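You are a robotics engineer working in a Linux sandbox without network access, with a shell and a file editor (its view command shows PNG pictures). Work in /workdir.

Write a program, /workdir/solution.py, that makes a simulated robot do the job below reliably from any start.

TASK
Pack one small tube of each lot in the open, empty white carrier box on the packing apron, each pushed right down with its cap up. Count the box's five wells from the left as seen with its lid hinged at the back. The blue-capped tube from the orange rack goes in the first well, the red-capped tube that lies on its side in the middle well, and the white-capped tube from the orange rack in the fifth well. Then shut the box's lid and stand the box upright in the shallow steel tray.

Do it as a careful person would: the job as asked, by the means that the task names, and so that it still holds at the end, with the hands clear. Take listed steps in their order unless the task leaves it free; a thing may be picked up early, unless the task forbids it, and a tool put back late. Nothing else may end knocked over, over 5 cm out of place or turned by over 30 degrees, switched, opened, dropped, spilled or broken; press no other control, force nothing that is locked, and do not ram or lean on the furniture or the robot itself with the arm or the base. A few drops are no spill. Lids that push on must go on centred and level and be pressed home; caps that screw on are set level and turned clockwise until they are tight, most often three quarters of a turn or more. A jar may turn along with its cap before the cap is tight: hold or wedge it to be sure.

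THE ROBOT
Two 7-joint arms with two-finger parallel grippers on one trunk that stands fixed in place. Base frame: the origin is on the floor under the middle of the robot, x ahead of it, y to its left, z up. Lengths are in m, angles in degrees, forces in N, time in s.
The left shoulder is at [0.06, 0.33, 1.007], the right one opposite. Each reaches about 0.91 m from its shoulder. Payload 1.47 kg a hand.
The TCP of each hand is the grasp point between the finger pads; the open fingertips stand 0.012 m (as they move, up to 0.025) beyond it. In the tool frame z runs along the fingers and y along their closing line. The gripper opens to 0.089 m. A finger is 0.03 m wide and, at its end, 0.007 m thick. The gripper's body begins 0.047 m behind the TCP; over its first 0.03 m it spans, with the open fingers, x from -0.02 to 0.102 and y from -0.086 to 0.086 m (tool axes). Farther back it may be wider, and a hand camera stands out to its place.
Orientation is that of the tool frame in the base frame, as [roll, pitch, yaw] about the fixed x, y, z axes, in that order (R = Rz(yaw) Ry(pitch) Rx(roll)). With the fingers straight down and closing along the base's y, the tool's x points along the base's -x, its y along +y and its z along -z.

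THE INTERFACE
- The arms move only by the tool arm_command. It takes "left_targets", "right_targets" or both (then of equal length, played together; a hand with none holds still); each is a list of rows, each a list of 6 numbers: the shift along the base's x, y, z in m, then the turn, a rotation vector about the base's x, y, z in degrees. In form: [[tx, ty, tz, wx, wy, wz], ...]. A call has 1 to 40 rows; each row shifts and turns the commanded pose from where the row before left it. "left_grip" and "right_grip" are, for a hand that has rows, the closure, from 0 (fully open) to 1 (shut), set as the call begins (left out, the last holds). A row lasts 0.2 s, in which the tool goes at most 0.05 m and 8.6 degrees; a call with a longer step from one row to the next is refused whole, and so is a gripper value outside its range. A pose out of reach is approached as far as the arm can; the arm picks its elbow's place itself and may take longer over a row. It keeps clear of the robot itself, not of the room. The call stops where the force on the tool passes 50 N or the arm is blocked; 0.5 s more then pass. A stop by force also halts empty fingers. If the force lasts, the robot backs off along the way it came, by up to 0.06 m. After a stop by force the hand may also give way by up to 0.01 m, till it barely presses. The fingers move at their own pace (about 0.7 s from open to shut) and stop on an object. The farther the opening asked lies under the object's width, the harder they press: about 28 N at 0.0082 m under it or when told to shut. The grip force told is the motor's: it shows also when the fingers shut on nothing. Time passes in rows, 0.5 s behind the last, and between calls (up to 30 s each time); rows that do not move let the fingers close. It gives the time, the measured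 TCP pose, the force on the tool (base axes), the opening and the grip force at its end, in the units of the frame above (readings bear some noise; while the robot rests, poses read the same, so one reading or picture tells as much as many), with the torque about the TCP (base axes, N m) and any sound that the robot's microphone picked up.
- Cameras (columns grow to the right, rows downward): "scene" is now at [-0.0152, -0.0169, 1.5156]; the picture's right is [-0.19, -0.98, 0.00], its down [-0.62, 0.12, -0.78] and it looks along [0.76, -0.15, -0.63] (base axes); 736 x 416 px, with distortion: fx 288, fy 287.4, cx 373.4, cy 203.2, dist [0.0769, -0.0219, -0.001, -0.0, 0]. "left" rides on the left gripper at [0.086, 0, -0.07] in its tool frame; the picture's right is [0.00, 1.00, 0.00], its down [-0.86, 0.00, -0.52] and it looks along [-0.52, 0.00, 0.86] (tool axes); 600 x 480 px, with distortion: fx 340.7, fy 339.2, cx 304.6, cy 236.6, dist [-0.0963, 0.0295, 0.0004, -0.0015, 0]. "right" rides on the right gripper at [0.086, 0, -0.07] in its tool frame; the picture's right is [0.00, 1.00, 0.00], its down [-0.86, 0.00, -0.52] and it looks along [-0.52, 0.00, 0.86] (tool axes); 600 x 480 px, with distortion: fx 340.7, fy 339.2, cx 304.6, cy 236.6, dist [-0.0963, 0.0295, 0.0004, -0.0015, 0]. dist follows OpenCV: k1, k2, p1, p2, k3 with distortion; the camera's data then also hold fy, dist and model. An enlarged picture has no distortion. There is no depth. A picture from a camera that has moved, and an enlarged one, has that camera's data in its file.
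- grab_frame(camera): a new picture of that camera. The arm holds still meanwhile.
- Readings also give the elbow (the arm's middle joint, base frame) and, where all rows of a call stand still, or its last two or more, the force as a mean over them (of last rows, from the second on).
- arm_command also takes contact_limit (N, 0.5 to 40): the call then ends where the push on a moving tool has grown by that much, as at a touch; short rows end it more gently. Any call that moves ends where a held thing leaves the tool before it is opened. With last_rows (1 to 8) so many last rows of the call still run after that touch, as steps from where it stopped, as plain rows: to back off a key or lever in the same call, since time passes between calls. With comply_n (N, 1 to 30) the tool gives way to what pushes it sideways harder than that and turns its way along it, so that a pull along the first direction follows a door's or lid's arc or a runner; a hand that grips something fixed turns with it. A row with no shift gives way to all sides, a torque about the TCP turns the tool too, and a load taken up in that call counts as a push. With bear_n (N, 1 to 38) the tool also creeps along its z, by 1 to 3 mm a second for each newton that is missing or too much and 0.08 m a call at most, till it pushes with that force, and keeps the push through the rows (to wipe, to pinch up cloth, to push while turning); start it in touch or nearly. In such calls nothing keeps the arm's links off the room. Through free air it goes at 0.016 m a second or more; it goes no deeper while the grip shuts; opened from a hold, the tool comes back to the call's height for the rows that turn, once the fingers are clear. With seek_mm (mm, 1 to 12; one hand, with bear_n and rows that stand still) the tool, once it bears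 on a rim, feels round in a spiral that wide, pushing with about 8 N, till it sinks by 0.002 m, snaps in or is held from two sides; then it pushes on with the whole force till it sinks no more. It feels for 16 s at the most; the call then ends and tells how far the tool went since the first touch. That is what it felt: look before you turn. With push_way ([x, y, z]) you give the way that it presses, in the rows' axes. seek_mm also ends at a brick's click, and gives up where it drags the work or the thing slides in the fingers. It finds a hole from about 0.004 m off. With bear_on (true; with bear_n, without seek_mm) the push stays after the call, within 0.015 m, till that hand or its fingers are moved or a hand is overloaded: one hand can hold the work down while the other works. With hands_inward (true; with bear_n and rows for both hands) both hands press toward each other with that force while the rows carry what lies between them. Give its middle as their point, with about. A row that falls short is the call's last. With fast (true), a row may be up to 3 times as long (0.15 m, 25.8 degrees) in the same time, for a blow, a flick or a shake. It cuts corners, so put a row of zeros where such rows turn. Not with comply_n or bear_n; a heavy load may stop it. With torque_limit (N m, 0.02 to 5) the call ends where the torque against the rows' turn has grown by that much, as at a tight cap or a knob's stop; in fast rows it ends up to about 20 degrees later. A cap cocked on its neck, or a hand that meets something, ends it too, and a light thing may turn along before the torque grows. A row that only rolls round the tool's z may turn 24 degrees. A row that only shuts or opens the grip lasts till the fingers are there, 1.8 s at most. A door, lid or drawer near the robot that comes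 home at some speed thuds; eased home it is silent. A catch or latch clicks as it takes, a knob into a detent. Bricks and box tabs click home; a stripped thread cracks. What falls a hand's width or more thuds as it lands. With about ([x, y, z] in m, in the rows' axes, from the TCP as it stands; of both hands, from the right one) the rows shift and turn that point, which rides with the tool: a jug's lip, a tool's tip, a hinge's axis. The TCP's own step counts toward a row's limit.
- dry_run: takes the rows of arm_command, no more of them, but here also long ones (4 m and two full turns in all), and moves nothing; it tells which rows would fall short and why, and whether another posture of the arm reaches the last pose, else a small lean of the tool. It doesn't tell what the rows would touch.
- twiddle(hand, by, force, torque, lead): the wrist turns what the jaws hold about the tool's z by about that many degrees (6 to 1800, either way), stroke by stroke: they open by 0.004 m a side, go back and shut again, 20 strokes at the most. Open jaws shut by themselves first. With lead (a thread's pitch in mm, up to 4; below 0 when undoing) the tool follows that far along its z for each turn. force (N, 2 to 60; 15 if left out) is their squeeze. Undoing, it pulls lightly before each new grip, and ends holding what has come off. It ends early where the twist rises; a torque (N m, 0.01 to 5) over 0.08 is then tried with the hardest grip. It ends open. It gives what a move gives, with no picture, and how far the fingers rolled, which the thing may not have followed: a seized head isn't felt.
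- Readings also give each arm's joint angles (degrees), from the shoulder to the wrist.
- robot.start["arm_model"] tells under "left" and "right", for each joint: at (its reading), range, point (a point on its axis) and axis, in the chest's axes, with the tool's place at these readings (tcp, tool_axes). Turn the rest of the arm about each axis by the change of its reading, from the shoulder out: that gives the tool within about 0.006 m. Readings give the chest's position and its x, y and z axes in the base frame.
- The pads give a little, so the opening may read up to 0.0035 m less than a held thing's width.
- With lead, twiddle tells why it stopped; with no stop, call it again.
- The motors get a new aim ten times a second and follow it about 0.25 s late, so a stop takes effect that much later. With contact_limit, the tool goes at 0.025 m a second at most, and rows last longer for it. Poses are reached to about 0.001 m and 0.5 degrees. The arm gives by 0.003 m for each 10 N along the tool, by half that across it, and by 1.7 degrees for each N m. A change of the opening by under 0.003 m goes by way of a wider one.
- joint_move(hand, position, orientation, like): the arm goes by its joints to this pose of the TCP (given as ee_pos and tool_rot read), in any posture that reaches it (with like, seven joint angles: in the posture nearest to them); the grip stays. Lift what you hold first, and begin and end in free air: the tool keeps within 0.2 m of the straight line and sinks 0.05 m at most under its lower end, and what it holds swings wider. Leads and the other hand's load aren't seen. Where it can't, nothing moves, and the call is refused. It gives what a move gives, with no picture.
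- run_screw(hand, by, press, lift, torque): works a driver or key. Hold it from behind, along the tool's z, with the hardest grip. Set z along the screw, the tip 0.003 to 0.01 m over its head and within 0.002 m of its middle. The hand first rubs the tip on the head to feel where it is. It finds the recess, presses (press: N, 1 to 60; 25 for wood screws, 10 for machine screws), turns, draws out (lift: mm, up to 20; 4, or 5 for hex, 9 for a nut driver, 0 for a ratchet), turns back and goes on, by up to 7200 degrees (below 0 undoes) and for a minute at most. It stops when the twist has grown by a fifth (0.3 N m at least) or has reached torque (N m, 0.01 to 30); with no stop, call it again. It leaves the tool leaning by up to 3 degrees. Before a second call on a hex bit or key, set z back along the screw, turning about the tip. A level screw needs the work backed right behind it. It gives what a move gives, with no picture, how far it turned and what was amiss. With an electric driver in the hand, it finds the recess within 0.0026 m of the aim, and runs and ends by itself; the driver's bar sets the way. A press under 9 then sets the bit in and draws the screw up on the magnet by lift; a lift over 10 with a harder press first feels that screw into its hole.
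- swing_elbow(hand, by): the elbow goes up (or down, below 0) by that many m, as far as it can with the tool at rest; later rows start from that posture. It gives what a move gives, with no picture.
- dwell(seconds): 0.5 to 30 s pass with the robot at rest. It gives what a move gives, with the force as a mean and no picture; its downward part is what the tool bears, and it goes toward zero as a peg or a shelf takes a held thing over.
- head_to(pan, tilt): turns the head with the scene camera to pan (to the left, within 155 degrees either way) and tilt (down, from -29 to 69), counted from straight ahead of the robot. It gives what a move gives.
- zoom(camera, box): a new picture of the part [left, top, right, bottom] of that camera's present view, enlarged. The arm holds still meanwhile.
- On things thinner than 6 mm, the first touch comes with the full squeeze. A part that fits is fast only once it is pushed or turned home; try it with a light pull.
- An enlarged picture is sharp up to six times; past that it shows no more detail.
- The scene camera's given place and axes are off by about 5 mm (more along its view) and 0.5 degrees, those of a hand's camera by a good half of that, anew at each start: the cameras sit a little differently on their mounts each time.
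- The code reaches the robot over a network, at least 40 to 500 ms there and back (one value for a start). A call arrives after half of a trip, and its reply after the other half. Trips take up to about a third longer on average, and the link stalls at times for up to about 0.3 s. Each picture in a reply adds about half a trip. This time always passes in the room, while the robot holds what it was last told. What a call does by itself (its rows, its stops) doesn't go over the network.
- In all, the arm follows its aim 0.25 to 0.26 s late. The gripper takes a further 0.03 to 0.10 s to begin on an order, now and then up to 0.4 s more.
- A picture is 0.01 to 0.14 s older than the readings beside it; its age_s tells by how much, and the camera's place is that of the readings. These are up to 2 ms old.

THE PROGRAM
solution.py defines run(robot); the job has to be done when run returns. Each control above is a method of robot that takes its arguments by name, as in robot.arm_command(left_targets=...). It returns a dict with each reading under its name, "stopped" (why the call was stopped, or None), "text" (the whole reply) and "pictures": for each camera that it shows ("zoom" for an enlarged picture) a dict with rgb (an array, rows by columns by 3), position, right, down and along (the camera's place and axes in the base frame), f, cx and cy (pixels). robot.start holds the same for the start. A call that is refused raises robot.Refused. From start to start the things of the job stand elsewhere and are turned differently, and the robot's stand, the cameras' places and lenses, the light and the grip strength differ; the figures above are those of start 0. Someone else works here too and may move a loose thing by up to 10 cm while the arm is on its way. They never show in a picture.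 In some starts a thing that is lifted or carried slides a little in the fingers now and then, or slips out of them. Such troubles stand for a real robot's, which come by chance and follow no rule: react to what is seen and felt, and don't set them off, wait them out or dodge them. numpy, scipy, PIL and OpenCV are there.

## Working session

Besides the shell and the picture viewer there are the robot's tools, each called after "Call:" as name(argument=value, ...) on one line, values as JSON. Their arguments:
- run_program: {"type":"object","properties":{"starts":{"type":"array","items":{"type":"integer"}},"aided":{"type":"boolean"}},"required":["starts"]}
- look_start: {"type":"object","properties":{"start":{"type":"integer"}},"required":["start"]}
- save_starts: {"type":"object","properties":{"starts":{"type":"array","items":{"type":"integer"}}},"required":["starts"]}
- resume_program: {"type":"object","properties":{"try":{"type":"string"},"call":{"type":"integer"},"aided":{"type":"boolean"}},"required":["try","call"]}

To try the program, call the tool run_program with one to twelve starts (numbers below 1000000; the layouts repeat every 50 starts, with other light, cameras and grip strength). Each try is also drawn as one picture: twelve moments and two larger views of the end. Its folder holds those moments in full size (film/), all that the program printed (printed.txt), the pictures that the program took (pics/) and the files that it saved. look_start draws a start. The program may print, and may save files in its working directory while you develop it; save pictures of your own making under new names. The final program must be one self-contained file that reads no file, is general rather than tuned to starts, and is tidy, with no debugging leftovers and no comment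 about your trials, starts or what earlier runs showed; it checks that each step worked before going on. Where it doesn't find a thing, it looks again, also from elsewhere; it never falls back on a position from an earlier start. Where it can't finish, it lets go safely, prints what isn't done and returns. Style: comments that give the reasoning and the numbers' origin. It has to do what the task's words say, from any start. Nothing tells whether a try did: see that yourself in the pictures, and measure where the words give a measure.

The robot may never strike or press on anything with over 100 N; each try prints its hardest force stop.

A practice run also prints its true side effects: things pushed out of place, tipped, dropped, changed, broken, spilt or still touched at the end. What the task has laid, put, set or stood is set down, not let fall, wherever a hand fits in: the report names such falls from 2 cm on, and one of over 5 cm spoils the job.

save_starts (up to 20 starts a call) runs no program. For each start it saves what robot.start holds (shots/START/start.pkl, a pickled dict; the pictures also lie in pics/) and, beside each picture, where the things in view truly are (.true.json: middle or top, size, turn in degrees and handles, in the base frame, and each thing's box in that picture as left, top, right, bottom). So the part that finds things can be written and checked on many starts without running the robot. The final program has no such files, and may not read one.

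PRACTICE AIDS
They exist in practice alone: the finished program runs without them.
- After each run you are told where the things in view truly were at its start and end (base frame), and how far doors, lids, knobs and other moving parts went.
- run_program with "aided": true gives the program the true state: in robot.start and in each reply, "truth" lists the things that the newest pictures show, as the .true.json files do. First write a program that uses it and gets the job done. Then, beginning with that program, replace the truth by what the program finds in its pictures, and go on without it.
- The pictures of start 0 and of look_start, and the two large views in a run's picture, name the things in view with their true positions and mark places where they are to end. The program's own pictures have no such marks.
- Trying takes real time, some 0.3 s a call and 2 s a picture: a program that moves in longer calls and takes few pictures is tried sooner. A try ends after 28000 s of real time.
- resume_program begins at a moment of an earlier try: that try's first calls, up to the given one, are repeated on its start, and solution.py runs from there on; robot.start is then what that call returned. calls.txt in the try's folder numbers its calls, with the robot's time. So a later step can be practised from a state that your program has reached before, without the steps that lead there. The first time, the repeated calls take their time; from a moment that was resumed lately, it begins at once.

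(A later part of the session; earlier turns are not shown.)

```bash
                rows.append(np.r_[at - tcp, Rotation.from_matrix(new @ axes.T).as_rotvec(degrees=True)])
                tcp, axes = at, new
            start, a, roll = end, b, 0.0
        touched = self.send(rows, width, touch)
        if not touched and np.linalg.norm(self.tcp - tcp) > 0.015:
            raise OffCourse(f"the {self.name} hand did not get where it was sent")
        return touched

    def settle(self, pose, point=TCP):
        """Bring a point of the tool to its place as exactly as the arm can (about 0.001 m)."""
        for _ in range(4):
            miss = pose.place(point) - self.place(point)
            turn = Rotation.from_matrix(pose.axes @ self.axes.T).as_rotvec()
            if np.linalg.norm(turn) < np.radians(0.8):
                turn = np.zeros(3)
                if np.linalg.norm(miss) < 0.0008:
                    return
            # The arm is still closing in on its last aim, so the whole miss would overshoot.
            self.send([0.7 * np.r_[miss - np.cross(turn, self.axes @ point), np.degrees(turn)]])

    def swing_to(self, pose):
        """Go by the joints into a posture with the elbow up and the wrist bent down."""
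        like = [-self.side * self.radial(pose.tcp) - 45, 35, 55, 110, 0, 45, self.side * self.twist(pose)]
        self.link.call("joint_move", hand=self.name, position=pose.tcp.tolist(),
                       orientation=[180.0, -pose.lean, float(wrap(pose.yaw))], like=[float(q) for q in like])

    def fly(self, *poses, width=OPEN):
        """Move the empty hand through free air.

        Rows can wind the arm into a posture with its wrist (the sixth joint) bent backward, where
        it soon runs out of travel. It is then unwound by its joints, 0.1 m higher up, since such
        a move may sink by 0.05 m.
        """
        try:
            self.go(*poses, width=width)
            if self.reading("joint angles")[5] > 0:
                return
        except OffCourse:
            pass
        self.shift(UP * 0.1, 0.03)
        self.swing_to(poses[-1].moved(UP * 0.1))
        self.go(poses[-1])


def route(hand, goal, load, levels, blocks, table, edge):
    """Poses that carry a load (points in the tool frame) to the goal, as low as the way allows.

    What slips from a low carry falls only a little and stays on the apron. This is a shortest
    path over cells of place, level (the load's height over the table) and stage of the turn.
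    """
    start, point, cell = hand.pose, load.mean(0), 0.018
    a, b = start.place(point), goal.place(point)
    swing, tilt = hand.swing(start, goal), goal.lean - start.lean
    stages = np.linspace(0, 1, int(np.hypot(swing, tilt) / 13) + 2)
    turns = [(start.yaw + s * swing, start.lean + s * tilt) for s in stages]
    # There is room for a detour to the sides and the front, but little toward the machine.
    low, high = np.minimum(a, b) - 0.16, np.maximum(a, b) + [0.06, 0.16, 0]
    xs, ys = (a[k] + cell * np.arange(int((low[k] - a[k]) / cell), int((high[k] - a[k]) / cell) + 1) for k in (0, 1))
    places = np.full((len(turns), len(levels), len(xs), len(ys), 3), table)
    places[..., 0], places[..., 1] = xs[:, None], ys

    # A cell's toll grows with its height, its nearness to things and to the table's edge, and
    # over things, into which the load could fall. A toll of 1000 bars the cell.
    above = clearance(places[0, 0, :, :, None], blocks) < 0.01
    shape = np.vstack([load, hand_shape(hand.opening)])
    toll = np.zeros(places.shape[:-1])
    for i, (yaw, lean) in enumerate(turns):
        axes = tool_axes(yaw, lean)
        offsets = (shape - point) @ axes.T
        for j, level in enumerate(levels):
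            at = places[i, j]
            at[..., 2] += max(level - offsets[:len(load), 2].min(), 0.008 - offsets[:, 2].min())
            gap = clearance(at[:, :, None] + offsets[at[0, 0, 2] + offsets[:, 2] < table + 0.1], blocks)
            tcp = at - axes @ point
            strained = (hand.slack(tcp, axes) < 0.012) | (np.abs(wrap(yaw - hand.radial(tcp))) > 166)
            toll[i, j] = (1 + 4 * j + 6 * np.clip(1 - gap / 0.02, 0, 1) + 5 * above
                          + 30 * np.clip(1 - (at[..., 0] - edge) / 0.07, 0, None) ** 2
                          + 1000 * (strained | (gap < 0.005)))

    index = np.arange(toll.size).reshape(toll.shape)
    moves = [(i, 0, k, m) for i in (0, 1) for k in (-1, 0, 1) for m in (-1, 0, 1) if i or k or m]
    links = []
    for move in moves + [(0, 1, 0, 0), (0, -1, 0, 0)]:
        here = tuple(slice(max(0, -d), n - max(0, d)) for d, n in zip(move, toll.shape))
        there = tuple(slice(max(0, d), n - max(0, -d)) for d, n in zip(move, toll.shape))
        cost = (toll[here] + toll[there]) * np.linalg.norm(move)
        links.append([cost.ravel(), index[here].ravel(), index[there].ravel()])
    cost, tail, head = (np.concatenate(column) for column in zip(*links))
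    graph = coo_matrix((cost, (tail, head)), (toll.size, toll.size)).tocsr()
    first, last = (index[i].ravel()[np.linalg.norm(places[i] - p, axis=-1).argmin()] for i, p in ((0, a), (-1, b)))
    _, before = dijkstra(graph, indices=first, return_predecessors=True)
    way = [last]
    while way[-1] != first:
        way.append(before[way[-1]])
    if (toll.ravel()[way[1:-1]] > 1000).any():
        raise Trouble("there is no clear way to carry it")
    nodes = [np.unravel_index(node, toll.shape) for node in reversed(way[1:])]
    return [Pose(places[node], *turns[node[0]], point) for node in nodes] + [goal]
E
cat > src/b_picture.py <<'E'


# ------------------------------------------------------------------------------------ pictures

# Weights on the logarithms of red, green and blue that make each colour stand out from steel.
# White shows best in the blue channel, which is dark in the orange rack.
TINTS = {"red": (1, -0.5, -0.5), "blue": (-0.5, -0.5, 1), "white": (0, 0, 1), "orange": (0.3, 0.7, -1)}


def through_lens(lens, p):
    """The pixels, as complex numbers column + i row, of points in the camera's axes."""
    # Far outside the view the distortion's polynomial would fold points back in.
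    x, y = (np.clip(p[..., k] / np.maximum(p[..., 2], 1e-3), -1.6, 1.6) for k in (0, 1))
    if np.any(lens.get("dist", 0)):
        k1, k2, p1, p2, k3 = lens["dist"]
        r = x * x + y * y
        radial = 1 + r * (k1 + r * (k2 + r * k3))
        x, y = (x * radial + 2 * p1 * x * y + p2 * (r + 2 * x * x),
                y * radial + p1 * (r + 2 * y * y) + 2 * p2 * x * y)
    return x * lens["f"] + lens["cx"] + 1j * (y * lens.get("fy", lens["f"]) + lens["cy"])


class Picture:
    """A hand camera's picture, with the camera's place and the parts that the hands hide."""

    def __init__(self, data, hand, hands):
        self.lens, self.hand = data, hand
        # In logarithms a step means the same in any light; the 12 keeps down the grain in the dark.
        self.colours = np.log(np.asarray(data["rgb"], np.float32) + 12)
        self.light = np.log(np.mean(data["rgb"], -1, dtype=np.float32) + 12)
        # The hands move by the TCP's readings, so the camera's place is made to agree with them.
        self.given_at = data["position"] - np.median(hand.offsets, axis=0)
        self.given_axes = Rotation.from_matrix(np.column_stack([data["right"], data["down"], data["along"]])).as_matrix()
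        self.clear = np.ones(self.light.shape, np.float32)
        for other in hands:
            for part in hand_parts(other.opening):
                self.hide(other.place(part), 0.002)

    def tinted(self, tint):
        other = copy.copy(self)
        other.light = self.colours @ np.float32(TINTS[tint])
        return other

    def frame(self, mount=None):
        mount = self.hand.mount if mount is None else mount
        return self.given_at + self.given_axes @ mount[:3], self.given_axes @ cv2.Rodrigues(mount[3:])[0]

    @property
    def eye(self):
        return self.frame()[0]

    def scale(self, points):
        """Pixels to the metre at these points."""
        return self.lens["f"] / ((points - self.given_at) @ self.given_axes[:, 2])

    def project(self, points, mount=None):
        at, axes = self.frame(mount)
        return through_lens(self.lens, (points - at) @ axes)

    def normals(self, points, tangents):
        """The pixels of points on an outline, and the directions across the outline there."""
        pixels = self.project(points)
        along = self.project(points + 0.001 * tangents) - pixels
        return pixels, 1j * along / (np.abs(along) + 1e-9)

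    def read(self, image, points):
        return sample(image, self.project(points)[:, None])[:, 0]

    def shows(self, points):
        return self.read(self.clear, points) > 0.99

    def colour(self, points):
        """The colour at these points, relative to the apron's."""
        return np.median(self.read(self.colours, points), axis=0) - self.hand.steel

    def hide(self, points, margin):
        # Parts beside or behind the lens cannot be projected and are not in view.
        scale = self.scale(points)
        if (scale > 0).all() and scale.max() < self.lens["f"] / 0.025:
            pixels = self.project(points)
            hull = cv2.convexHull(np.column_stack([pixels.real, pixels.imag]).astype(np.int32))
            cv2.fillConvexPoly(self.clear, hull, 0)
            cv2.polylines(self.clear, [hull], True, 0, int(2 * margin * scale.mean()) + 1)


def sample(image, pixels):
    """The image's values at an array of pixels, in parts, as remap takes under 32768 rows."""
    rows = pixels.reshape(-1, pixels.shape[-1]).astype(np.complex64)
    parts = [cv2.remap(image, np.ascontiguousarray(part.real), np.ascontiguousarray(part.imag), cv2.INTER_LINEAR)
             for part in np.array_split(rows, len(rows) // 30000 + 1)]
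    return np.concatenate(parts).reshape(pixels.shape + image.shape[2:])


def blurred(image, sigma):
    return cv2.GaussianBlur(image, (0, 0), float(sigma))


def steps(image, sigma):
    """The gradient as complex numbers, times sigma sqrt(2 pi), so that an edge reads as its height."""
    down, right = np.gradient(blurred(image, sigma))
    return (right + 1j * down).astype(np.complex64) * np.float32(2.5 * sigma)


def planes(field):
    return np.dstack([field.real, field.imag]).astype(np.float32)


# ------------------------------------------------------------------------------------ outlines
# An outline has a row for each of its points: the place, the tangent, and a sign that is 1 where
# the picture is brighter to the right of the tangent, -1 where it is darker, and 0 where either
# may be. A pose of an outline is x, y, z and yaw.

def line(a, b, count, sign=0):
    a, b = np.array(a, float), np.array(b, float)
    points = a + (np.arange(count)[:, None] + 0.5) / count * (b - a)
    return np.column_stack([points, np.tile(np.r_[unit(b - a), sign], (count, 1))])


def rectangle(length, width, height, corner=0.0, sign=0):
    a, b = length / 2, width / 2
    half = np.vstack([line((corner - a, -b, height), (a - corner, -b, height), 16, sign),
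                      line((a, corner - b, height), (a, b - corner, height), 12, sign)])
    return np.vstack([half, half * [-1, -1, 1, -1, -1, 1, 1]])


def arc(centre, outward, radius, eye):
    """The half of a bright cylinder's end that belongs to its silhouette."""
    sight = centre - eye
    side = unit(np.cross(outward, sight) + 1e-9)
    bulge = np.cross(outward, side) * np.copysign(1, outward @ sight)
    angles = (np.arange(14)[:, None] + 0.5) / 14 * np.pi
    return np.column_stack([centre + radius * (np.sin(angles) * bulge + np.cos(angles) * side),
                            np.cos(angles) * bulge - np.sin(angles) * side, np.ones(14)])


def flanks(a, b, radius, eye):
    """The two straight sides of a bright cylinder's silhouette."""
    side = radius * unit(np.cross(b - a, a - eye) + 1e-9)
    return np.vstack([line(a + side, b + side, 8, 1), line(b - side, a - side, 8, 1)])


def cylinder(a, b, radius, eye):
    return np.vstack([arc(a, unit(a - b), radius, eye), arc(b, unit(b - a), radius, eye), flanks(a, b, radius, eye)])


def placed(edges, poses):
    """An outline's points and tangents at one pose or many."""
    poses = np.asarray(poses, float)[..., None, :]
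    turn = np.exp(1j * np.radians(poses[..., 3]))
    point, tangent = ((edges[:, k] + 1j * edges[:, k + 1]) * turn for k in (0, 3))
    flat = np.zeros(point.shape)
    return (np.stack([point.real, point.imag, edges[:, 2] + flat], -1) + poses[..., :3],
            np.stack([tangent.real, tangent.imag, edges[:, 5] + flat], -1))


def agreement(picture, edges, poses, play):
    """For each pose, from -1 to 1, how well the outline runs along the picture's edges, within play."""
    faint = 0.08  # steps well over this, a few times the grain, all count alike
    scale = np.median(picture.scale(poses[:, :3] + edges[0, 2] * UP))
    spread, fine = max(0.8, 0.7 * play * scale), max(0.8, 0.0004 * scale)
    wide, sharp = steps(picture.light, spread), steps(picture.light, fine)
    signed = planes(wide / np.hypot(np.abs(wide), 2 * faint) * picture.clear)
    # Squaring doubles the gradient's angle, so the two sides of a thin line add up when blurred.
    unsigned = blurred(planes(sharp ** 2 / (np.abs(sharp) ** 2 + faint ** 2) * picture.clear), spread)
    fields = np.dstack([signed, np.tanh(unsigned * np.hypot(1, 0.7 * spread / fine))]).astype(np.float32)
    scores = []
    for part in np.array_split(poses, len(poses) // 4000 + 1):
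        pixels, normals = picture.normals(*placed(edges, part))
        found = sample(fields, pixels).view(np.complex64)
        scores.append(np.where(edges[:, 6] == 0, (found[..., 1] * normals.conj() ** 2).real,
                               (found[..., 0] * normals.conj()).real * edges[:, 6]).mean(-1))
    return np.concatenate(scores)


def search(sights, places, yaw, span, play, finest=0.0006):
    """Poses and their scores, best first, for outlines in pictures (sights are pairs of the two).

    All places are tried with all turns within span of yaw; then the best poses are tried again
    on ever finer grids.
    """
    # This turn, for each metre of play, moves the outline's far end by 1.5 times the play.
    turn = np.degrees(1.5 / max(np.linalg.norm(edges[:, :2], axis=1).max() for _, edges in sights))
    yaws = yaw + lattice((-span, span), step=turn * play)
    poses = np.column_stack([np.repeat(places, len(yaws), 0), np.tile(yaws, (len(places), 1))])
    scores = np.mean([agreement(picture, edges[::2], poses, play) for picture, edges in sights], axis=0)
    while play > finest:
        play /= 2
        nearby = lattice((-1, 1), (-1, 1), (0, 0), (-1, 1) if span else (0, 0), step=1) * [1, 1, 0, 0.7 * turn] * play
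        poses = (poses[np.argsort(scores)[-150:], None] + nearby).reshape(-1, 4)
        scores = np.mean([agreement(picture, edges, poses, play) for picture, edges in sights], axis=0)
    return poses[np.argsort(-scores)], -np.sort(-scores)


def matches(picture, edges, pose, reach):
    """The points of an outline that have an edge of the picture within reach, and where it lies."""
    points, tangents = placed(edges, pose)
    pixels, normals = picture.normals(points, tangents)
    scale = picture.scale(points)
    field = planes(steps(picture.light, max(0.8, 0.00025 * np.median(scale))))
    ticks = np.linspace(-1, 1, 41)
    ladder = pixels[:, None] + (normals * np.maximum(reach * scale, 1.5))[:, None] * ticks
    # Three ladders side by side even out the grain.
    across = np.mean([sample(field, ladder + (1j * normals * scale * side)[:, None]).view(np.complex64)[..., 0]
                      for side in (-0.0006, 0, 0.0006)], axis=0) * normals.conj()[:, None]
    rise = np.where(edges[:, 6:] == 0, np.abs(across.real), edges[:, 6:] * across.real)
    before, here, after = rise[:, :-2], rise[:, 1:-1], rise[:, 2:]
    # An edge is a step of 5 % or more that runs the outline's way; nearer ones are preferred.
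    peaks = (here > before) & (here >= after) & (here > 0.05) & (here > 1.5 * np.abs(across.imag[:, 1:-1]))
    best = np.arange(len(edges)), (peaks * here * (1.2 - ticks[1:-1] ** 2)).argmax(1)
    between = 0.5 * (before[best] - after[best]) / np.minimum(before[best] - 2 * here[best] + after[best], -1e-9)
    found = ladder[:, 1:-1][best] + (ladder[:, 1] - ladder[:, 0]) * np.clip(between, -1, 1)
    seen = peaks[best] & (sample(picture.clear, found[None])[0] > 0.99)
    return picture, edges[seen], found[seen], (normals * scale)[seen]


def robust(misses, slack, soft):
    """The change, expected within slack, that makes the misses least; those over soft count little."""
    def residuals(change):
        errors = misses(change * slack) / soft
        return np.r_[np.sign(errors) * np.sqrt(np.log1p(errors ** 2)), change]

    return least_squares(residuals, np.zeros(len(slack)), max_nfev=40).x * slack


def fit(sights, guess, slack):
    """The pose that lays outlines best on the edges, and the share of their points that lie on one."""
    pose = guess = np.array(guess, float)
    for reach in (0.0015, 0.0007):
        pairs = [matches(picture, edges, pose, reach) for picture, edges in sights]

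        def misses(change):
            return np.concatenate([((picture.project(placed(edges, guess + change)[0]) - found) / normals).real
                                   for picture, edges, found, normals in pairs])

        pose = guess + robust(misses, np.array(slack), max(0.0002, 0.2 * reach))
    # Points that a hand hides are excused, but only up to three in ten.
    shown = np.concatenate([picture.shows(placed(edges, pose)[0]) for picture, edges in sights])
    return pose, np.sum(np.abs(misses(pose - guess)) < 0.6 * reach) / max(shown.sum(), 0.7 * len(shown))
E
cat > src/c_things.py <<'E'


# ------------------------------------------------------------------------------------ the things
# Their sizes are measured on enlarged pictures of them. The colour bounds lie half way between
# the colours that they tell apart.

class Thing:
    """Something on the apron, given by the middle of its underside and the heading of its x axis.

    SIZE is its bounding block and VIEW the width of a picture that shows it well. SPAN is how far
    it can be turned either way before it looks the same, PLAY how coarsely it may be searched for.
    What is carried goes at one of its LEVELS over the table, with the fingers asked to shut
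    SQUEEZE under its thickness; they come down on it slowly over the last DIVE.
    """

    SPAN, PLAY = 90, 0.004

    def __init__(self, foot, yaw, name):
        self.foot, self.yaw, self.name = np.array(foot, float), float(wrap(yaw)), name
        self.axes = turned(yaw)

    def at(self, foot, yaw):
        return type(self)(foot, yaw, self.name)

    def place(self, points):
        return self.foot + np.asarray(points) @ self.axes.T

    def local(self, points):
        return (points - self.foot) @ self.axes

    @property
    def crown(self):
        return self.foot + UP * self.SIZE[2]

    def blocks(self):
        return [Block(self.foot, self.yaw, self.SIZE)]

    def shape(self):
        return np.vstack([block.shape() for block in self.blocks()])

    def sights(self, picture):
        return [(picture, self.EDGES)]

    def looks_right(self, picture):
        """Whether more than the outline fits."""
        return True

    def hunt(self, pictures, reach, span, depth=0.0):
        """The likeliest pose within reach, span and depth of this one, and its score."""
        places = self.foot + lattice((-reach, reach), (-reach, reach), (-depth, depth), step=1.5 * self.PLAY)
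        sights = [sight for picture in pictures for sight in self.sights(picture)]
        poses, scores = search(sights, places, self.yaw, min(span, self.SPAN), self.PLAY)
        return self.at(poses[0, :3], poses[0, 3]), scores[0]

    def refined(self, pictures, depth=0.0):
        """The exact pose near this one, and the share of the outline that is seen there."""
        sights = [sight for picture in pictures for sight in self.sights(picture)]
        pose, share = fit(sights, np.r_[self.foot, self.yaw], (0.005, 0.005, depth, 5 * (self.SPAN > 0)))
        return self.at(pose[:3], pose[3]), share


class Rack(Thing):
    SIZE, VIEW = (0.136, 0.058, 0.022), 0.22
    HOLES = lattice((-0.052, 0.052), (-0.013, 0.013), (0.003, 0.003), step=0.0261)

    def sights(self, picture):
        return [(picture.tinted("orange"), rectangle(*self.SIZE, sign=-1))]


class Tray(Thing):
    SIZE, VIEW, PLAY = (0.130, 0.090, 0.016), 0.24, 0.005
    EDGES = rectangle(0.127, 0.087, 0.015, corner=0.012)  # the rim's crest, without the round corners
    FLOOR = 0.004

    def contains(self, points):
        """Whether points are over the flat part of the floor."""
        return (np.abs(self.local(points)[..., :2]) < [0.056, 0.036]).all(-1)

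    def walls(self):
        return [Block(self.place(np.multiply(middle, side)), self.yaw, size) for side in (1, -1)
                for middle, size in (((0.0605, 0, 0), (0.009, 0.09, 0.016)), ((0, 0.0405, 0), (0.13, 0.009, 0.016)))]


class ShutBox(Thing):
    SIZE, VIEW = (0.080, 0.022, 0.052), 0.15
    EDGES = rectangle(*SIZE)
    # It is carried just clear of the table, of the tray's rim and the rack, or of anything.
    LEVELS, SQUEEZE, DIVE = (0.012, 0.034, 0.065), 0.006, 0.025

    def looks_right(self, picture):
        # The lid is blank, where open wells or the tray's rim show steps of 20 % and more.
        lid = self.place(lattice((-0.035, 0.035), (-0.007, 0.007), (0.052, 0.052), step=0.001))
        marks = np.abs(steps(picture.light, max(1, 0.0004 * picture.scale(self.crown))))
        return np.percentile(picture.read(marks, lid), 99) < 0.12

    def grasps(self):
        """Across its thickness, with the fingertips down to its middle and well over the tray's rim."""
        return [Grasp(Pose(self.place([0, 0, 0.028]), self.yaw + turn, lean, (0, 0, 0.025)), 0.045, 0.022)
                for turn in (0, 180) for lean in (15, 30)]


class Box(Thing):
    """The open box. Its x runs from the first well to the fifth, and the lid is hinged toward +y."""

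    SIZE, VIEW, SPAN = (0.080, 0.022, 0.051), 0.15, 180
    # The rim's inner edge at the front and the ends, then the tip of the lid's flap, the fold
    # between flap and lid, and the lid's two sides.
    RIM = np.vstack([line((-0.0395, -0.0105, 0.051), (0.0395, -0.0105, 0.051), 20, 1),
                     line((-0.0395, 0.0105, 0.051), (-0.0395, -0.0105, 0.051), 10, 1),
                     line((0.0395, -0.0105, 0.051), (0.0395, 0.0105, 0.051), 10, 1)])
    FLAP = line((0.034, 0.0135, 0.0739), (-0.034, 0.0135, 0.0739), 12, 1)
    EDGES = np.vstack([RIM, FLAP, line((0.04, 0.0218, 0.07), (-0.04, 0.0218, 0.07), 8),
                       line((0.04, 0.0106, 0.051), (0.04, 0.0218, 0.07), 4),
                       line((-0.04, 0.0106, 0.051), (-0.04, 0.0218, 0.07), 4)])
    LEVELS, SQUEEZE, DIVE = (0.007, 0.026, 0.06), 0.006, 0.025

    def well(self, colour, height):
        return self.place([0.015 * (WELLS[colour] - 3), 0, height])

    def blocks(self):
        return super().blocks() + [Block(self.place([0, 0.017, 0]), self.yaw, (0.080, 0.012, 0.075))]

    def looks_right(self, picture):
        # The machine's nests have the same outline but are black.
        return picture.colour(self.place(self.FLAP[:, :3] + [0, 0.004, -0.002])).mean() > -0.6

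    def side_grasp(self, end):
        """Across the thickness at one end (-1 or 1), coming in so flat that it passes under the lid."""
        pose = Pose(self.place([0.02 * end, 0, 0.03]), self.yaw + 90 + 90 * end, 55, (0.015, 0, 0.024))
        return Grasp(pose, 0.045, 0.022)

    def grasps(self):
        """From above by both ends, which the open fingers just span, or else from the side."""
        return [Grasp(Pose(self.place([0, -0.004, 0.034]), self.yaw + turn, lean, (0, 0, 0.013)), OPEN, 0.080)
                for turn in (90, -90) for lean in (0, 12, -12, 25)] + [self.side_grasp(-1), self.side_grasp(1)]


class Tube(Thing):
    """A tube, named by its cap's colour. It is 0.047 long and 0.010 thick; its cap 0.0083 and 0.0126."""

    PLAY = 0.002
    # It is carried clear of the rack, of the box's rim, or of the lid, with the full squeeze.
    LEVELS, SQUEEZE, DIVE = (0.031, 0.061, 0.09), 0.013, 0.012
    WIDTH = 0.032  # the fingers come with 0.01 to spare on each side of the cap

    @property
    def ends(self):
        return self.place([self.TOP, self.BOTTOM])

    def along(self, distance):
        return self.TOP + distance * unit(self.BOTTOM - self.TOP)

    def sights(self, picture):
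        return [(picture.tinted(self.name), cylinder(self.TOP, self.along(0.0083), 0.0063, self.local(picture.eye)))]

    def looks_right(self, picture):
        middle = self.place(self.along(0.0045))
        colour = picture.colour(middle + lattice((-0.003, 0.003), (-0.003, 0.003), (0, 0), step=0.002))
        red, blue = colour @ TINTS["red"], colour @ TINTS["blue"]
        return self.name == ("red" if red > 0.45 else "blue" if blue > 0.135 else "white" if blue > -0.1 else None)


# A tube that is to be packed is held by its cap at 30 degrees to the fingers. It then hangs from
# a corner of their tips, and the hand stays clear of the open lid as the tube goes down.

class StandingTube(Tube):
    SIZE, VIEW, SPAN = (0.013, 0.013, 0.047), 0.07, 0
    TOP, BOTTOM = np.array([0, 0, 0.047]), np.zeros(3)

    def cap_grasps(self, hand):
        return [Grasp(Pose(self.crown, hand.radial(self.foot) + turn, 30, (0.008, 0, 0.0165)), self.WIDTH, 0.013)
                for turn in (-8, 30, -45)]


class LyingTube(Tube):
    """Its x runs from the cap to the bottom."""

    SIZE, VIEW, SPAN = (0.047, 0.013, 0.013), 0.10, 180
    TOP, BOTTOM = np.array([-0.0235, 0, 0.0066]), np.array([0.0235, 0, 0.0051])

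    def sights(self, picture):
        # The cap alone leaves the turn unsure; the body and the label's blue band settle it.
        eye, across = self.local(picture.eye), np.array([0, 0.004, 0])
        a, b = self.along(0.0324) + UP * 0.0045, self.along(0.0343) + UP * 0.0045
        band = np.vstack([line(a - across, a + across, 6, 1), line(b + across, b - across, 6, 1)])
        return super().sights(picture) + [(picture, flanks(self.along(0.011), self.BOTTOM, 0.005, eye)),
                                          (picture.tinted("blue"), band)]

    def cap_grasps(self, hand):
        # The hand will stand the tube up by leaning back 90 degrees while it turns toward the
        # robot. The wrist can follow that if the cap points roughly to this hand's own side.
        pose = Pose(self.place([-0.016, 0, 0]), self.yaw, 60, tip_corner(self.WIDTH))
        return [Grasp(pose, self.WIDTH, 0.013)] if 35 < -hand.side * hand.twist(pose) < 125 else []

    def grasps(self):
        """Across the body, to lay it down in another place or direction."""
        return [Grasp(Pose(self.place([x, 0, 0]), self.yaw + turn, lean, tip_corner(self.WIDTH)), self.WIDTH, 0.011)
                for lean in (0, 20, 40) for x, turn in ((-0.008, 0), (0.017, 180))]
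E
cat > src/d_eyes.py <<'E'


# ------------------------------------------------------------------------------------ the scene

# Shares of an outline that lie on edges. A thing shows 0.7 or more of its own; clutter and
# look-alikes stay under LIKELY as a rule, and well under SURE.
LIKELY, SURE = 0.6, 0.75


class Scene:
    """What the hand cameras have found on the apron."""

    def __init__(self, link, hands):
        self.link, self.hands = link, hands
        self.table = 0.82  # the bench's nominal height, until study_box has measured it
        self.edge = None   # the x of its front edge
        self.things = {}

    def blocks(self, *but):
        return [block for name, thing in self.things.items() if name not in but for block in thing.blocks()]

    def obstacles(self, thing, *but):
        """What fingers must keep off as they take a thing, which may lie in the tray or on the rack."""
        blocks = self.blocks(thing.name, "tray", *but) + self.things["tray"].walls()
        return [block for block in blocks if block.foot[2] + block.size[2] > thing.foot[2] + 0.001]

    def apron(self, front, back, step, sides=(-0.52, 0.34)):
        """Places on the table, from so far to so far behind its edge; the apron's width by default."""
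        return lattice((self.edge + front, self.edge + back), sides, (self.table, self.table), step=step)

    def look(self, hand, at=None, width=None):
        """A whole picture, or an enlarged one that is so wide at that place."""
        if not self.link.at_rest:
            # A picture is older than its readings, so the arm has to be quite still.
            self.link.call("dwell", seconds=0.5)
        if at is None:
            data = self.link.call("grab_frame", camera=hand.name)["pictures"][hand.name]
        else:
            ahead = (at - hand.place(CAMERA)) @ hand.axes @ CAMERA_AXES
            middle, whole = through_lens(hand.lens, ahead), np.array(hand.lens["rgb"].shape[1::-1])
            size = whole * np.clip(width / ahead[2] * hand.lens["f"] / whole[0], 1 / 6, 1)
            corner = np.clip([middle.real, middle.imag] - size / 2, 0, whole - size)
            box = np.r_[corner, corner + size].astype(int).tolist()
            data = self.link.call("zoom", camera=hand.name, box=box)["pictures"]["zoom"]
        hand.offsets.append(data["position"] - hand.place(CAMERA))
        picture = Picture(data, hand, self.hands)
        if hand.steel is None:
            hand.steel = np.median(picture.colours[picture.clear > 0], axis=0)
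        return picture

    def recognise(self, hands, thing, reach, span):
        """Look closely for a thing near where it is expected; gives it and its share."""
        pictures = [self.look(hand, thing.crown, thing.VIEW) for hand in hands]
        # Until its mount is known, a camera may be some 0.006 nearer or farther than it is told.
        depth = 0.0 if hands[0].calibrated else 0.006
        found, share = thing.hunt(pictures, reach, span, depth)[0].refined(pictures, depth)
        share *= found.looks_right(pictures[0])
        return found.at(np.r_[found.foot[:2], thing.foot[2]], found.yaw), share

    def confirm(self, name, *hands, reach=0.009):
        """Measure a known thing again; someone may have moved it."""
        found, share = self.recognise(hands, self.things[name], reach, 10)
        if share < LIKELY:
            raise Trouble(f"the {name}{' tube' * (name in WELLS)} is not seen where it should be")
        self.things[name] = found
        return found

    def find_edge(self, pictures):
        """The table's front edge: a long step across the view from the dark floor to bright steel."""
        places = lattice((0.3, 0.65), (0, 0), (self.table, self.table), step=0.004)
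        edge = line((0, -0.35, 0), (0, 0.25, 0), 80, 1)
        poses, scores = search([(picture, edge) for picture in pictures], places, 0, 0, 0.004, finest=0.004)
        return poses[0, 0] if scores[0] > 0.1 else None

    def hints(self, kind, name, places, pictures):
        """The five likeliest poses of a thing among the places, each with the hand that sees it."""
        hints = []
        for picture in pictures:
            # Bare steel is smooth and need not be searched.
            crowns = places + UP * kind.SIZE[2]
            busy = blurred(np.abs(steps(picture.light, 1)), 0.35 * kind.SIZE[1] * np.median(picture.scale(crowns)))
            worth = places[picture.shows(crowns) & (picture.read(busy, crowns) > 0.035)]
            if not len(worth):
                continue
            thing = kind(worth.mean(0), 0, name)
            poses, scores = search(thing.sights(picture), worth, 0, kind.SPAN, kind.PLAY, finest=kind.PLAY)
            for _ in range(4):
                if len(poses) and scores[0] > 0.25:
                    foot = poses[0, :3]
                    if kind is not Tray and "tray" in self.things and self.things["tray"].contains(foot):
                        foot = foot + UP * Tray.FLOOR
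                    hints.append((scores[0], picture.hand, thing.at(foot, poses[0, 3])))
                    apart = np.linalg.norm(poses[:, :2] - poses[0, :2], axis=1) > 0.02
                    poses, scores = poses[apart], scores[apart]
        return [hint[1:] for hint in sorted(hints, key=lambda hint: -hint[0])[:5]]

    def candidates(self, name, kinds, depth, pictures):
        """Hints for each kind in turn; the later searches are only made if they are asked for."""
        if name not in WELLS:
            for kind in kinds:
                # The rack's place is behind the apron, in line with the machine's fixtures.
                places = self.apron(0.01, 0.43 if kind is Rack else depth, 1.5 * kind.PLAY)
                yield from self.hints(kind, name, places, pictures)
            return
        places = self.apron(0.01, depth, 0.003)
        places = places[clearance(places[:, None], self.blocks("tray", name)) > 0.004]
        rack = self.things.get("rack")
        if rack and name != "red":
            # These tubes come from the rack, and one that has slipped may lie on top of it.
            holes = rack.HOLES[:, None] + lattice((-0.006, 0.006), (-0.006, 0.006), (0, 0), step=0.003)
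            nearest = min(self.hands, key=lambda hand: np.linalg.norm(hand.tcp - rack.foot))
            closer = [self.look(nearest, rack.crown, rack.VIEW)]
            yield from self.hints(StandingTube, name, rack.place(holes.reshape(-1, 3)), closer)
            top = lattice((-0.068, 0.068), (-0.029, 0.029), (rack.SIZE[2],) * 2, step=0.003)
            places = np.vstack([places, rack.place(top)])
        for kind in kinds:
            yield from self.hints(kind, name, places, pictures)

    def survey(self, boxes, tubes):
        """Find the rack, the tray, the box (as one of these kinds) and these tubes afresh.

        Both hands look down from side by side, high enough to see the whole apron. The fingers
        hide a part of it, so they look from up to three places, and ever farther back: the
        machine's fixtures begin 0.27 behind the edge.
        """
        wanted = {"rack": [Rack], "tray": [Tray], "box": boxes}
        wanted.update({name: [LyingTube, StandingTube] for name in WELLS if name in tubes})
        self.things, shares = {}, dict.fromkeys(wanted, LIKELY)
        for x, y, depth in ((0.53, -0.06, 0.255), (0.45, -0.11, 0.3), (0.60, -0.01, 0.36)):
            for hand in self.hands:
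                hand.release(OPEN)
                hand.swing_to(Pose([x, y + 0.19 * hand.side, self.table + 0.28], 0, 40))
            pictures = [self.look(hand) for hand in self.hands]
            self.edge = self.edge or self.find_edge(pictures)
            for name, kinds in wanted.items():
                if self.edge is None or shares[name] >= SURE:
                    continue
                for hand, hint in self.candidates(name, kinds, depth, pictures):
                    found, share = self.recognise([hand], hint, 0.012, 180)
                    if share > shares[name]:
                        self.things[name], shares[name] = found, share
                    if share >= SURE:
                        break
            if min(shares.values()) >= SURE:
                return
        missing = [name + " tube" * (name in WELLS) for name in wanted if name not in self.things]
        if missing:
            raise Trouble("not found: " + ", ".join(missing))

    def study_box(self, hand):
        """Look at the open box from all round, to learn its pose and how this camera sits on its mount.

        A tube has only about 0.001 to spare in its well, and the mount is off by several times
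        that. Its error turns with the hand while the box stays, so the views tell them apart.
        """
        box, pictures = self.things["box"], []
        for turn, lean, distance in ((0, 32, 0.22), (-75, 45, 0.18), (-38, 12, 0.18), (38, 12, 0.18), (75, 45, 0.18)):
            view = viewpoint(box.crown, hand.radial(box.foot) + turn, lean, distance)
            if hand.reaches(view):
                hand.fly(view)
                pictures.append(self.look(hand, box.crown, box.VIEW))
        if len(pictures) < 3:
            raise Trouble("the box stands too far away to be looked at from all sides")

        # One view can mistake the side of the hinge, on which the wells' order depends; all vote.
        readings = [[box.at(box.foot, box.yaw + flip).hunt([picture], 0.012, 10, 0.006) for picture in pictures]
                    for flip in (0, 180)]
        seen = [found for found, _ in max(readings, key=lambda reading: sum(score for _, score in reading))]

        # The unknowns are the box's pose and the mount, the latter with the errors told for it.
        # Once one hand has measured the table's height, it holds for the other too.
        first = not any(other.calibrated for other in self.hands)
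        slack = np.array([0.01, 0.01, 0.01 if first else 0.0003, 5, 0.003, 0.003, 0.005, 0.006, 0.006, 0.006])
        corners = Box.RIM[[0, 19, 20, 39]]
        for _ in range(2):  # the second pass mends a view that had locked on a wrong edge
            pixels = [picture.project(one.refined([picture], 0.01)[0].place(corners[:, :3]))
                      for picture, one in zip(pictures, seen)]
            guess = np.r_[seen[0].foot[:2], self.table, seen[0].yaw]

            def misses(change):
                points = placed(corners, guess + change[:4])[0]
                errors = np.concatenate([(picture.project(points, change[4:]) - at) / picture.scale(points)
                                         for picture, at in zip(pictures, pixels)])
                return np.r_[errors.real, errors.imag]

            change = robust(misses, slack, 0.0002)
            pose, hand.mount = guess + change[:4], change[4:]
            seen = [box.at(pose[:3], pose[3])] * len(pictures)
        box, share = seen[0].refined(pictures)
        hand.calibrated = share >= LIKELY
        if not hand.calibrated:
            hand.mount = np.zeros(6)
            raise Trouble("the views of the box do not agree")
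        if first:
            rise = UP * (box.foot[2] - self.table)
            self.things = {name: thing.at(thing.foot + rise, thing.yaw) for name, thing in self.things.items()}
            self.table = box.foot[2]
        self.things["box"] = box.at(np.r_[box.foot[:2], self.table], box.yaw)
E
cat > src/e_job.py <<'E'


# ------------------------------------------------------------------------------------ the job

class Job:
    """The steps of the job. Forces of 2 to 4 N stand for a touch: the readings' noise is about 1 N."""

    def __init__(self, robot):
        link = Link(robot)
        self.left, self.right = self.hands = Hand(link, "left"), Hand(link, "right")
        self.scene = Scene(link, self.hands)
        self.loose = set(WELLS)  # the tubes that are known to be outside the box
        self.packed = set()      # those that were seen in their wells and felt to be right down
        self.lid_tried = False
        self.load = None         # the thing last taken, and the tool's place, axes and pose just then

    @property
    def box(self):
        return self.scene.things["box"]

    def other(self, hand):
        return self.right if hand is self.left else self.left

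    # ---- handling

    def park(self, hand):
        """Take a hand up and to its own side, out of the other's way and view."""
        rest = Pose([0.50, hand.side * 0.38, self.scene.table + 0.23], 0, 35)
        if np.linalg.norm(hand.tcp - rest.tcp) > 0.01:
            # A move by the joints may sink by 0.05, and the open lid is 0.075 high.
            rise = self.scene.table + 0.17 - hand.tcp[2]
            if rise > 0:
                hand.shift(UP * rise, 0.03)
            hand.swing_to(rest)

    def fits(self, hand, grasp, thing, *but):
        """Whether a hand can come down to a grasp, clear of other things and of the machine."""
        wrist = grasp.pose.place([0, 0, -0.25])
        return (hand.reaches(grasp.pose, grasp.pose.moved(UP * 0.06))
                and (wrist[0] < self.scene.edge + 0.25 or wrist[2] > self.scene.table + 0.2)
                and clearance(grasp.pose.place(hand_shape(grasp.width)), self.scene.obstacles(thing, *but)) > 0.004)

    def take(self, hand, thing, grasp, back=None):
        """Close in on a grasp, from above or from the offset back, and grip."""
        lying = isinstance(thing, LyingTube)
        pose = grasp.pose.moved(UP * 0.005 * lying)
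        before = pose.moved(UP * thing.DIVE if back is None else back)
        hand.go(before, step=0.015, touch=4)
        hand.settle(before)
        if hand.go(pose, step=0.005, touch=4):
            raise Trouble(f"the {hand.name} hand met something on its way to a grasp")
        if lying:
            # The fingertips must reach under the tube's middle: feel for the table and stay just over it.
            hand.shift(-UP * 0.008, 0.001, touch=2)
            hand.shift(UP * 0.0012)
        hand.grip(grasp.thickness, thing.SQUEEZE)
        self.load = thing, hand.tcp, hand.axes, grasp._replace(pose=hand.pose)

    def in_hand(self, points):
        """Points of the load as it stood when it was taken, in the tool frame."""
        _, tcp, axes, _ = self.load
        return (points - tcp) @ axes

    def carry(self, hand, goal, levels):
        thing, scene = self.load[0], self.scene
        shape = self.in_hand(thing.shape())
        height = hand.place(shape)[:, 2].min() - scene.table
        hand.shift(UP * (min([level for level in levels if level > height + 0.004], default=height) - height))
        way = route(hand, goal, shape, levels, scene.blocks(thing.name), scene.table, scene.edge)
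        hand.go(*way, point=shape.mean(0), step=0.02, turn=7)

    def set_down(self, hand, grasp):
        """Lower the load till it touches, a little farther if it has slid up, and let go."""
        if not hand.go(grasp.pose.moved(-UP * 0.005), step=0.002, touch=2.5):
            hand.shift(-UP * 0.01, 0.002, touch=2.5)
        hand.release(grasp.width)
        hand.shift(UP * 0.06, 0.02)

    def spots(self, near):
        """Places on the middle of the apron, back from the edge and short of the machine, nearest first."""
        spots = self.scene.apron(0.07, 0.22, 0.01, (-0.25, 0.2))
        return spots[np.argsort(np.linalg.norm(spots[:, :2] - near[:2], axis=1))]

    def is_free(self, thing, margin):
        return clearance(thing.shape(), self.scene.blocks(thing.name)) > margin

    def move(self, name, goals):
        """Move a thing to the best of the goals, (cost, thing there), that one grasp can bring it to.

        The costs are in degrees, to which come those of the hand's lean and twist.
        """
        thing, options = self.scene.things[name], []
        ends = [goal.grasps() for _, goal in goals]
        for hand in self.hands:
            for k, grasp in enumerate(thing.grasps()):
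                if hand.calibrated and self.fits(hand, grasp, thing):
                    for (cost, goal), there in zip(goals, ends):
                        if self.fits(hand, there[k], goal):
                            twist = max(abs(hand.twist(grasp.pose)), abs(hand.twist(there[k].pose)))
                            options.append((cost + abs(grasp.pose.lean) + 0.1 * twist, hand, k, goal))
        if not options:
            raise Trouble(f"the {name}{' tube' * (name in WELLS)} cannot be grasped where it is")
        _, hand, k, goal = min(options, key=lambda option: option[0])
        grasp, end = thing.grasps()[k], goal.grasps()[k]
        self.park(self.other(hand))
        hand.fly(grasp.pose.moved(UP * 0.06), width=grasp.width)
        thing = self.scene.confirm(name, hand, reach=0.012)
        self.take(hand, thing, thing.grasps()[k])
        into_tray = self.scene.things["tray"].contains(goal.foot)
        self.carry(hand, end.pose.moved(UP * thing.LEVELS[int(into_tray)]), thing.LEVELS)
        if into_tray:
            self.scene.confirm("tray", hand)
        self.set_down(hand, end)
        self.scene.things[name] = goal
        self.scene.confirm(name, hand, reach=0.012)
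        self.park(hand)

    # ---- making ready

    def cap_grasp(self, tube, *but):
        """The first hand and grasp (by its number) that can take a tube as it is needed for packing."""
        for hand in (self.right, self.left):
            for k, grasp in enumerate(tube.cap_grasps(hand)):
                if self.fits(hand, grasp, tube, *but):
                    return hand, k
        return None

    def suits(self, box, keep_clear, margin):
        """Whether both hands can work on the box there: lid at the back, with room around it."""
        x, y, _ = box.foot
        if not (self.scene.edge + 0.06 + margin < x < 0.65 - margin and -0.11 + margin < y < 0.17 - margin):
            return False
        if abs(wrap(box.yaw + 90)) > 8 or not self.is_free(box, 0.018 + margin):
            return False
        if clearance(keep_clear, box.blocks()) < 0.01 + margin:
            return False
        # The farthest reaches: each hand with a tube over the box, and pressing or taking it from its side.
        box = box.at(box.foot + [margin, 0, 0], box.yaw)
        return (self.right.reaches(Pose(box.well("blue", 0.10), box.yaw + 90, 30), Pose(box.well("red", 0.07), box.yaw + 180, 15))
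                and self.left.reaches(Pose(box.well("red", 0.10), box.yaw - 90, -30), Pose(box.well("red", 0.09), box.yaw, 35)))

    def working_place(self):
        """The box as it should stand: as it does if that suits, else nearest to the middle of both reaches.

        If it can, it leaves room to take each loose tube by its cap; else at least to take it from above.
        """
        tubes = [self.scene.things[name] for name in self.loose]
        above = [tube.grasps()[0] if isinstance(tube, LyingTube) else tube.cap_grasps(self.right)[0] for tube in tubes]
        ways = [self.cap_grasp(tube, "box") for tube in tubes]
        by_cap = [tube.cap_grasps(way[0])[way[1]] if way else other for tube, way, other in zip(tubes, ways, above)]
        for grasps in (by_cap, above):
            keep_clear = np.reshape([grasp.pose.place(hand_shape(Tube.WIDTH)) for grasp in grasps], (-1, 3))
            if self.suits(self.box, keep_clear, 0.0):
                return self.box
            for spot in self.spots(np.array([0.585, 0.04])):
                # The margin allows for the box's sliding in the fingers.
                if self.suits(self.box.at(spot, -90), keep_clear, 0.007):
                    return self.box.at(spot, -90)
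        raise Trouble("there is no room to work on the box")

    def stage(self):
        """Bring the box to its working place; a turn too wide for one grasp is made in parts."""
        for _ in range(4):
            place = self.working_place()
            if place is self.box:
                return
            goals = [(2 * abs(short), place.at(place.foot, place.yaw + short)) for short in range(-180, 180, 10)]
            self.move("box", [(cost, goal) for cost, goal in goals if self.is_free(goal, 0.008)])
        raise Trouble("the box could not be brought to its working place")

    def lay_ready(self, name):
        """Lay a tube where it can be taken by its cap: across the apron, with room around it."""
        tube, goals = self.scene.things[name], []
        if not isinstance(tube, LyingTube):
            raise Trouble(f"the {name} tube cannot be grasped where it is")
        for spot in self.spots(tube.foot)[::2]:
            for goal in (tube.at(spot, -90), tube.at(spot, 90)):
                # It must still be within grasp if it comes down 0.01 off its place.
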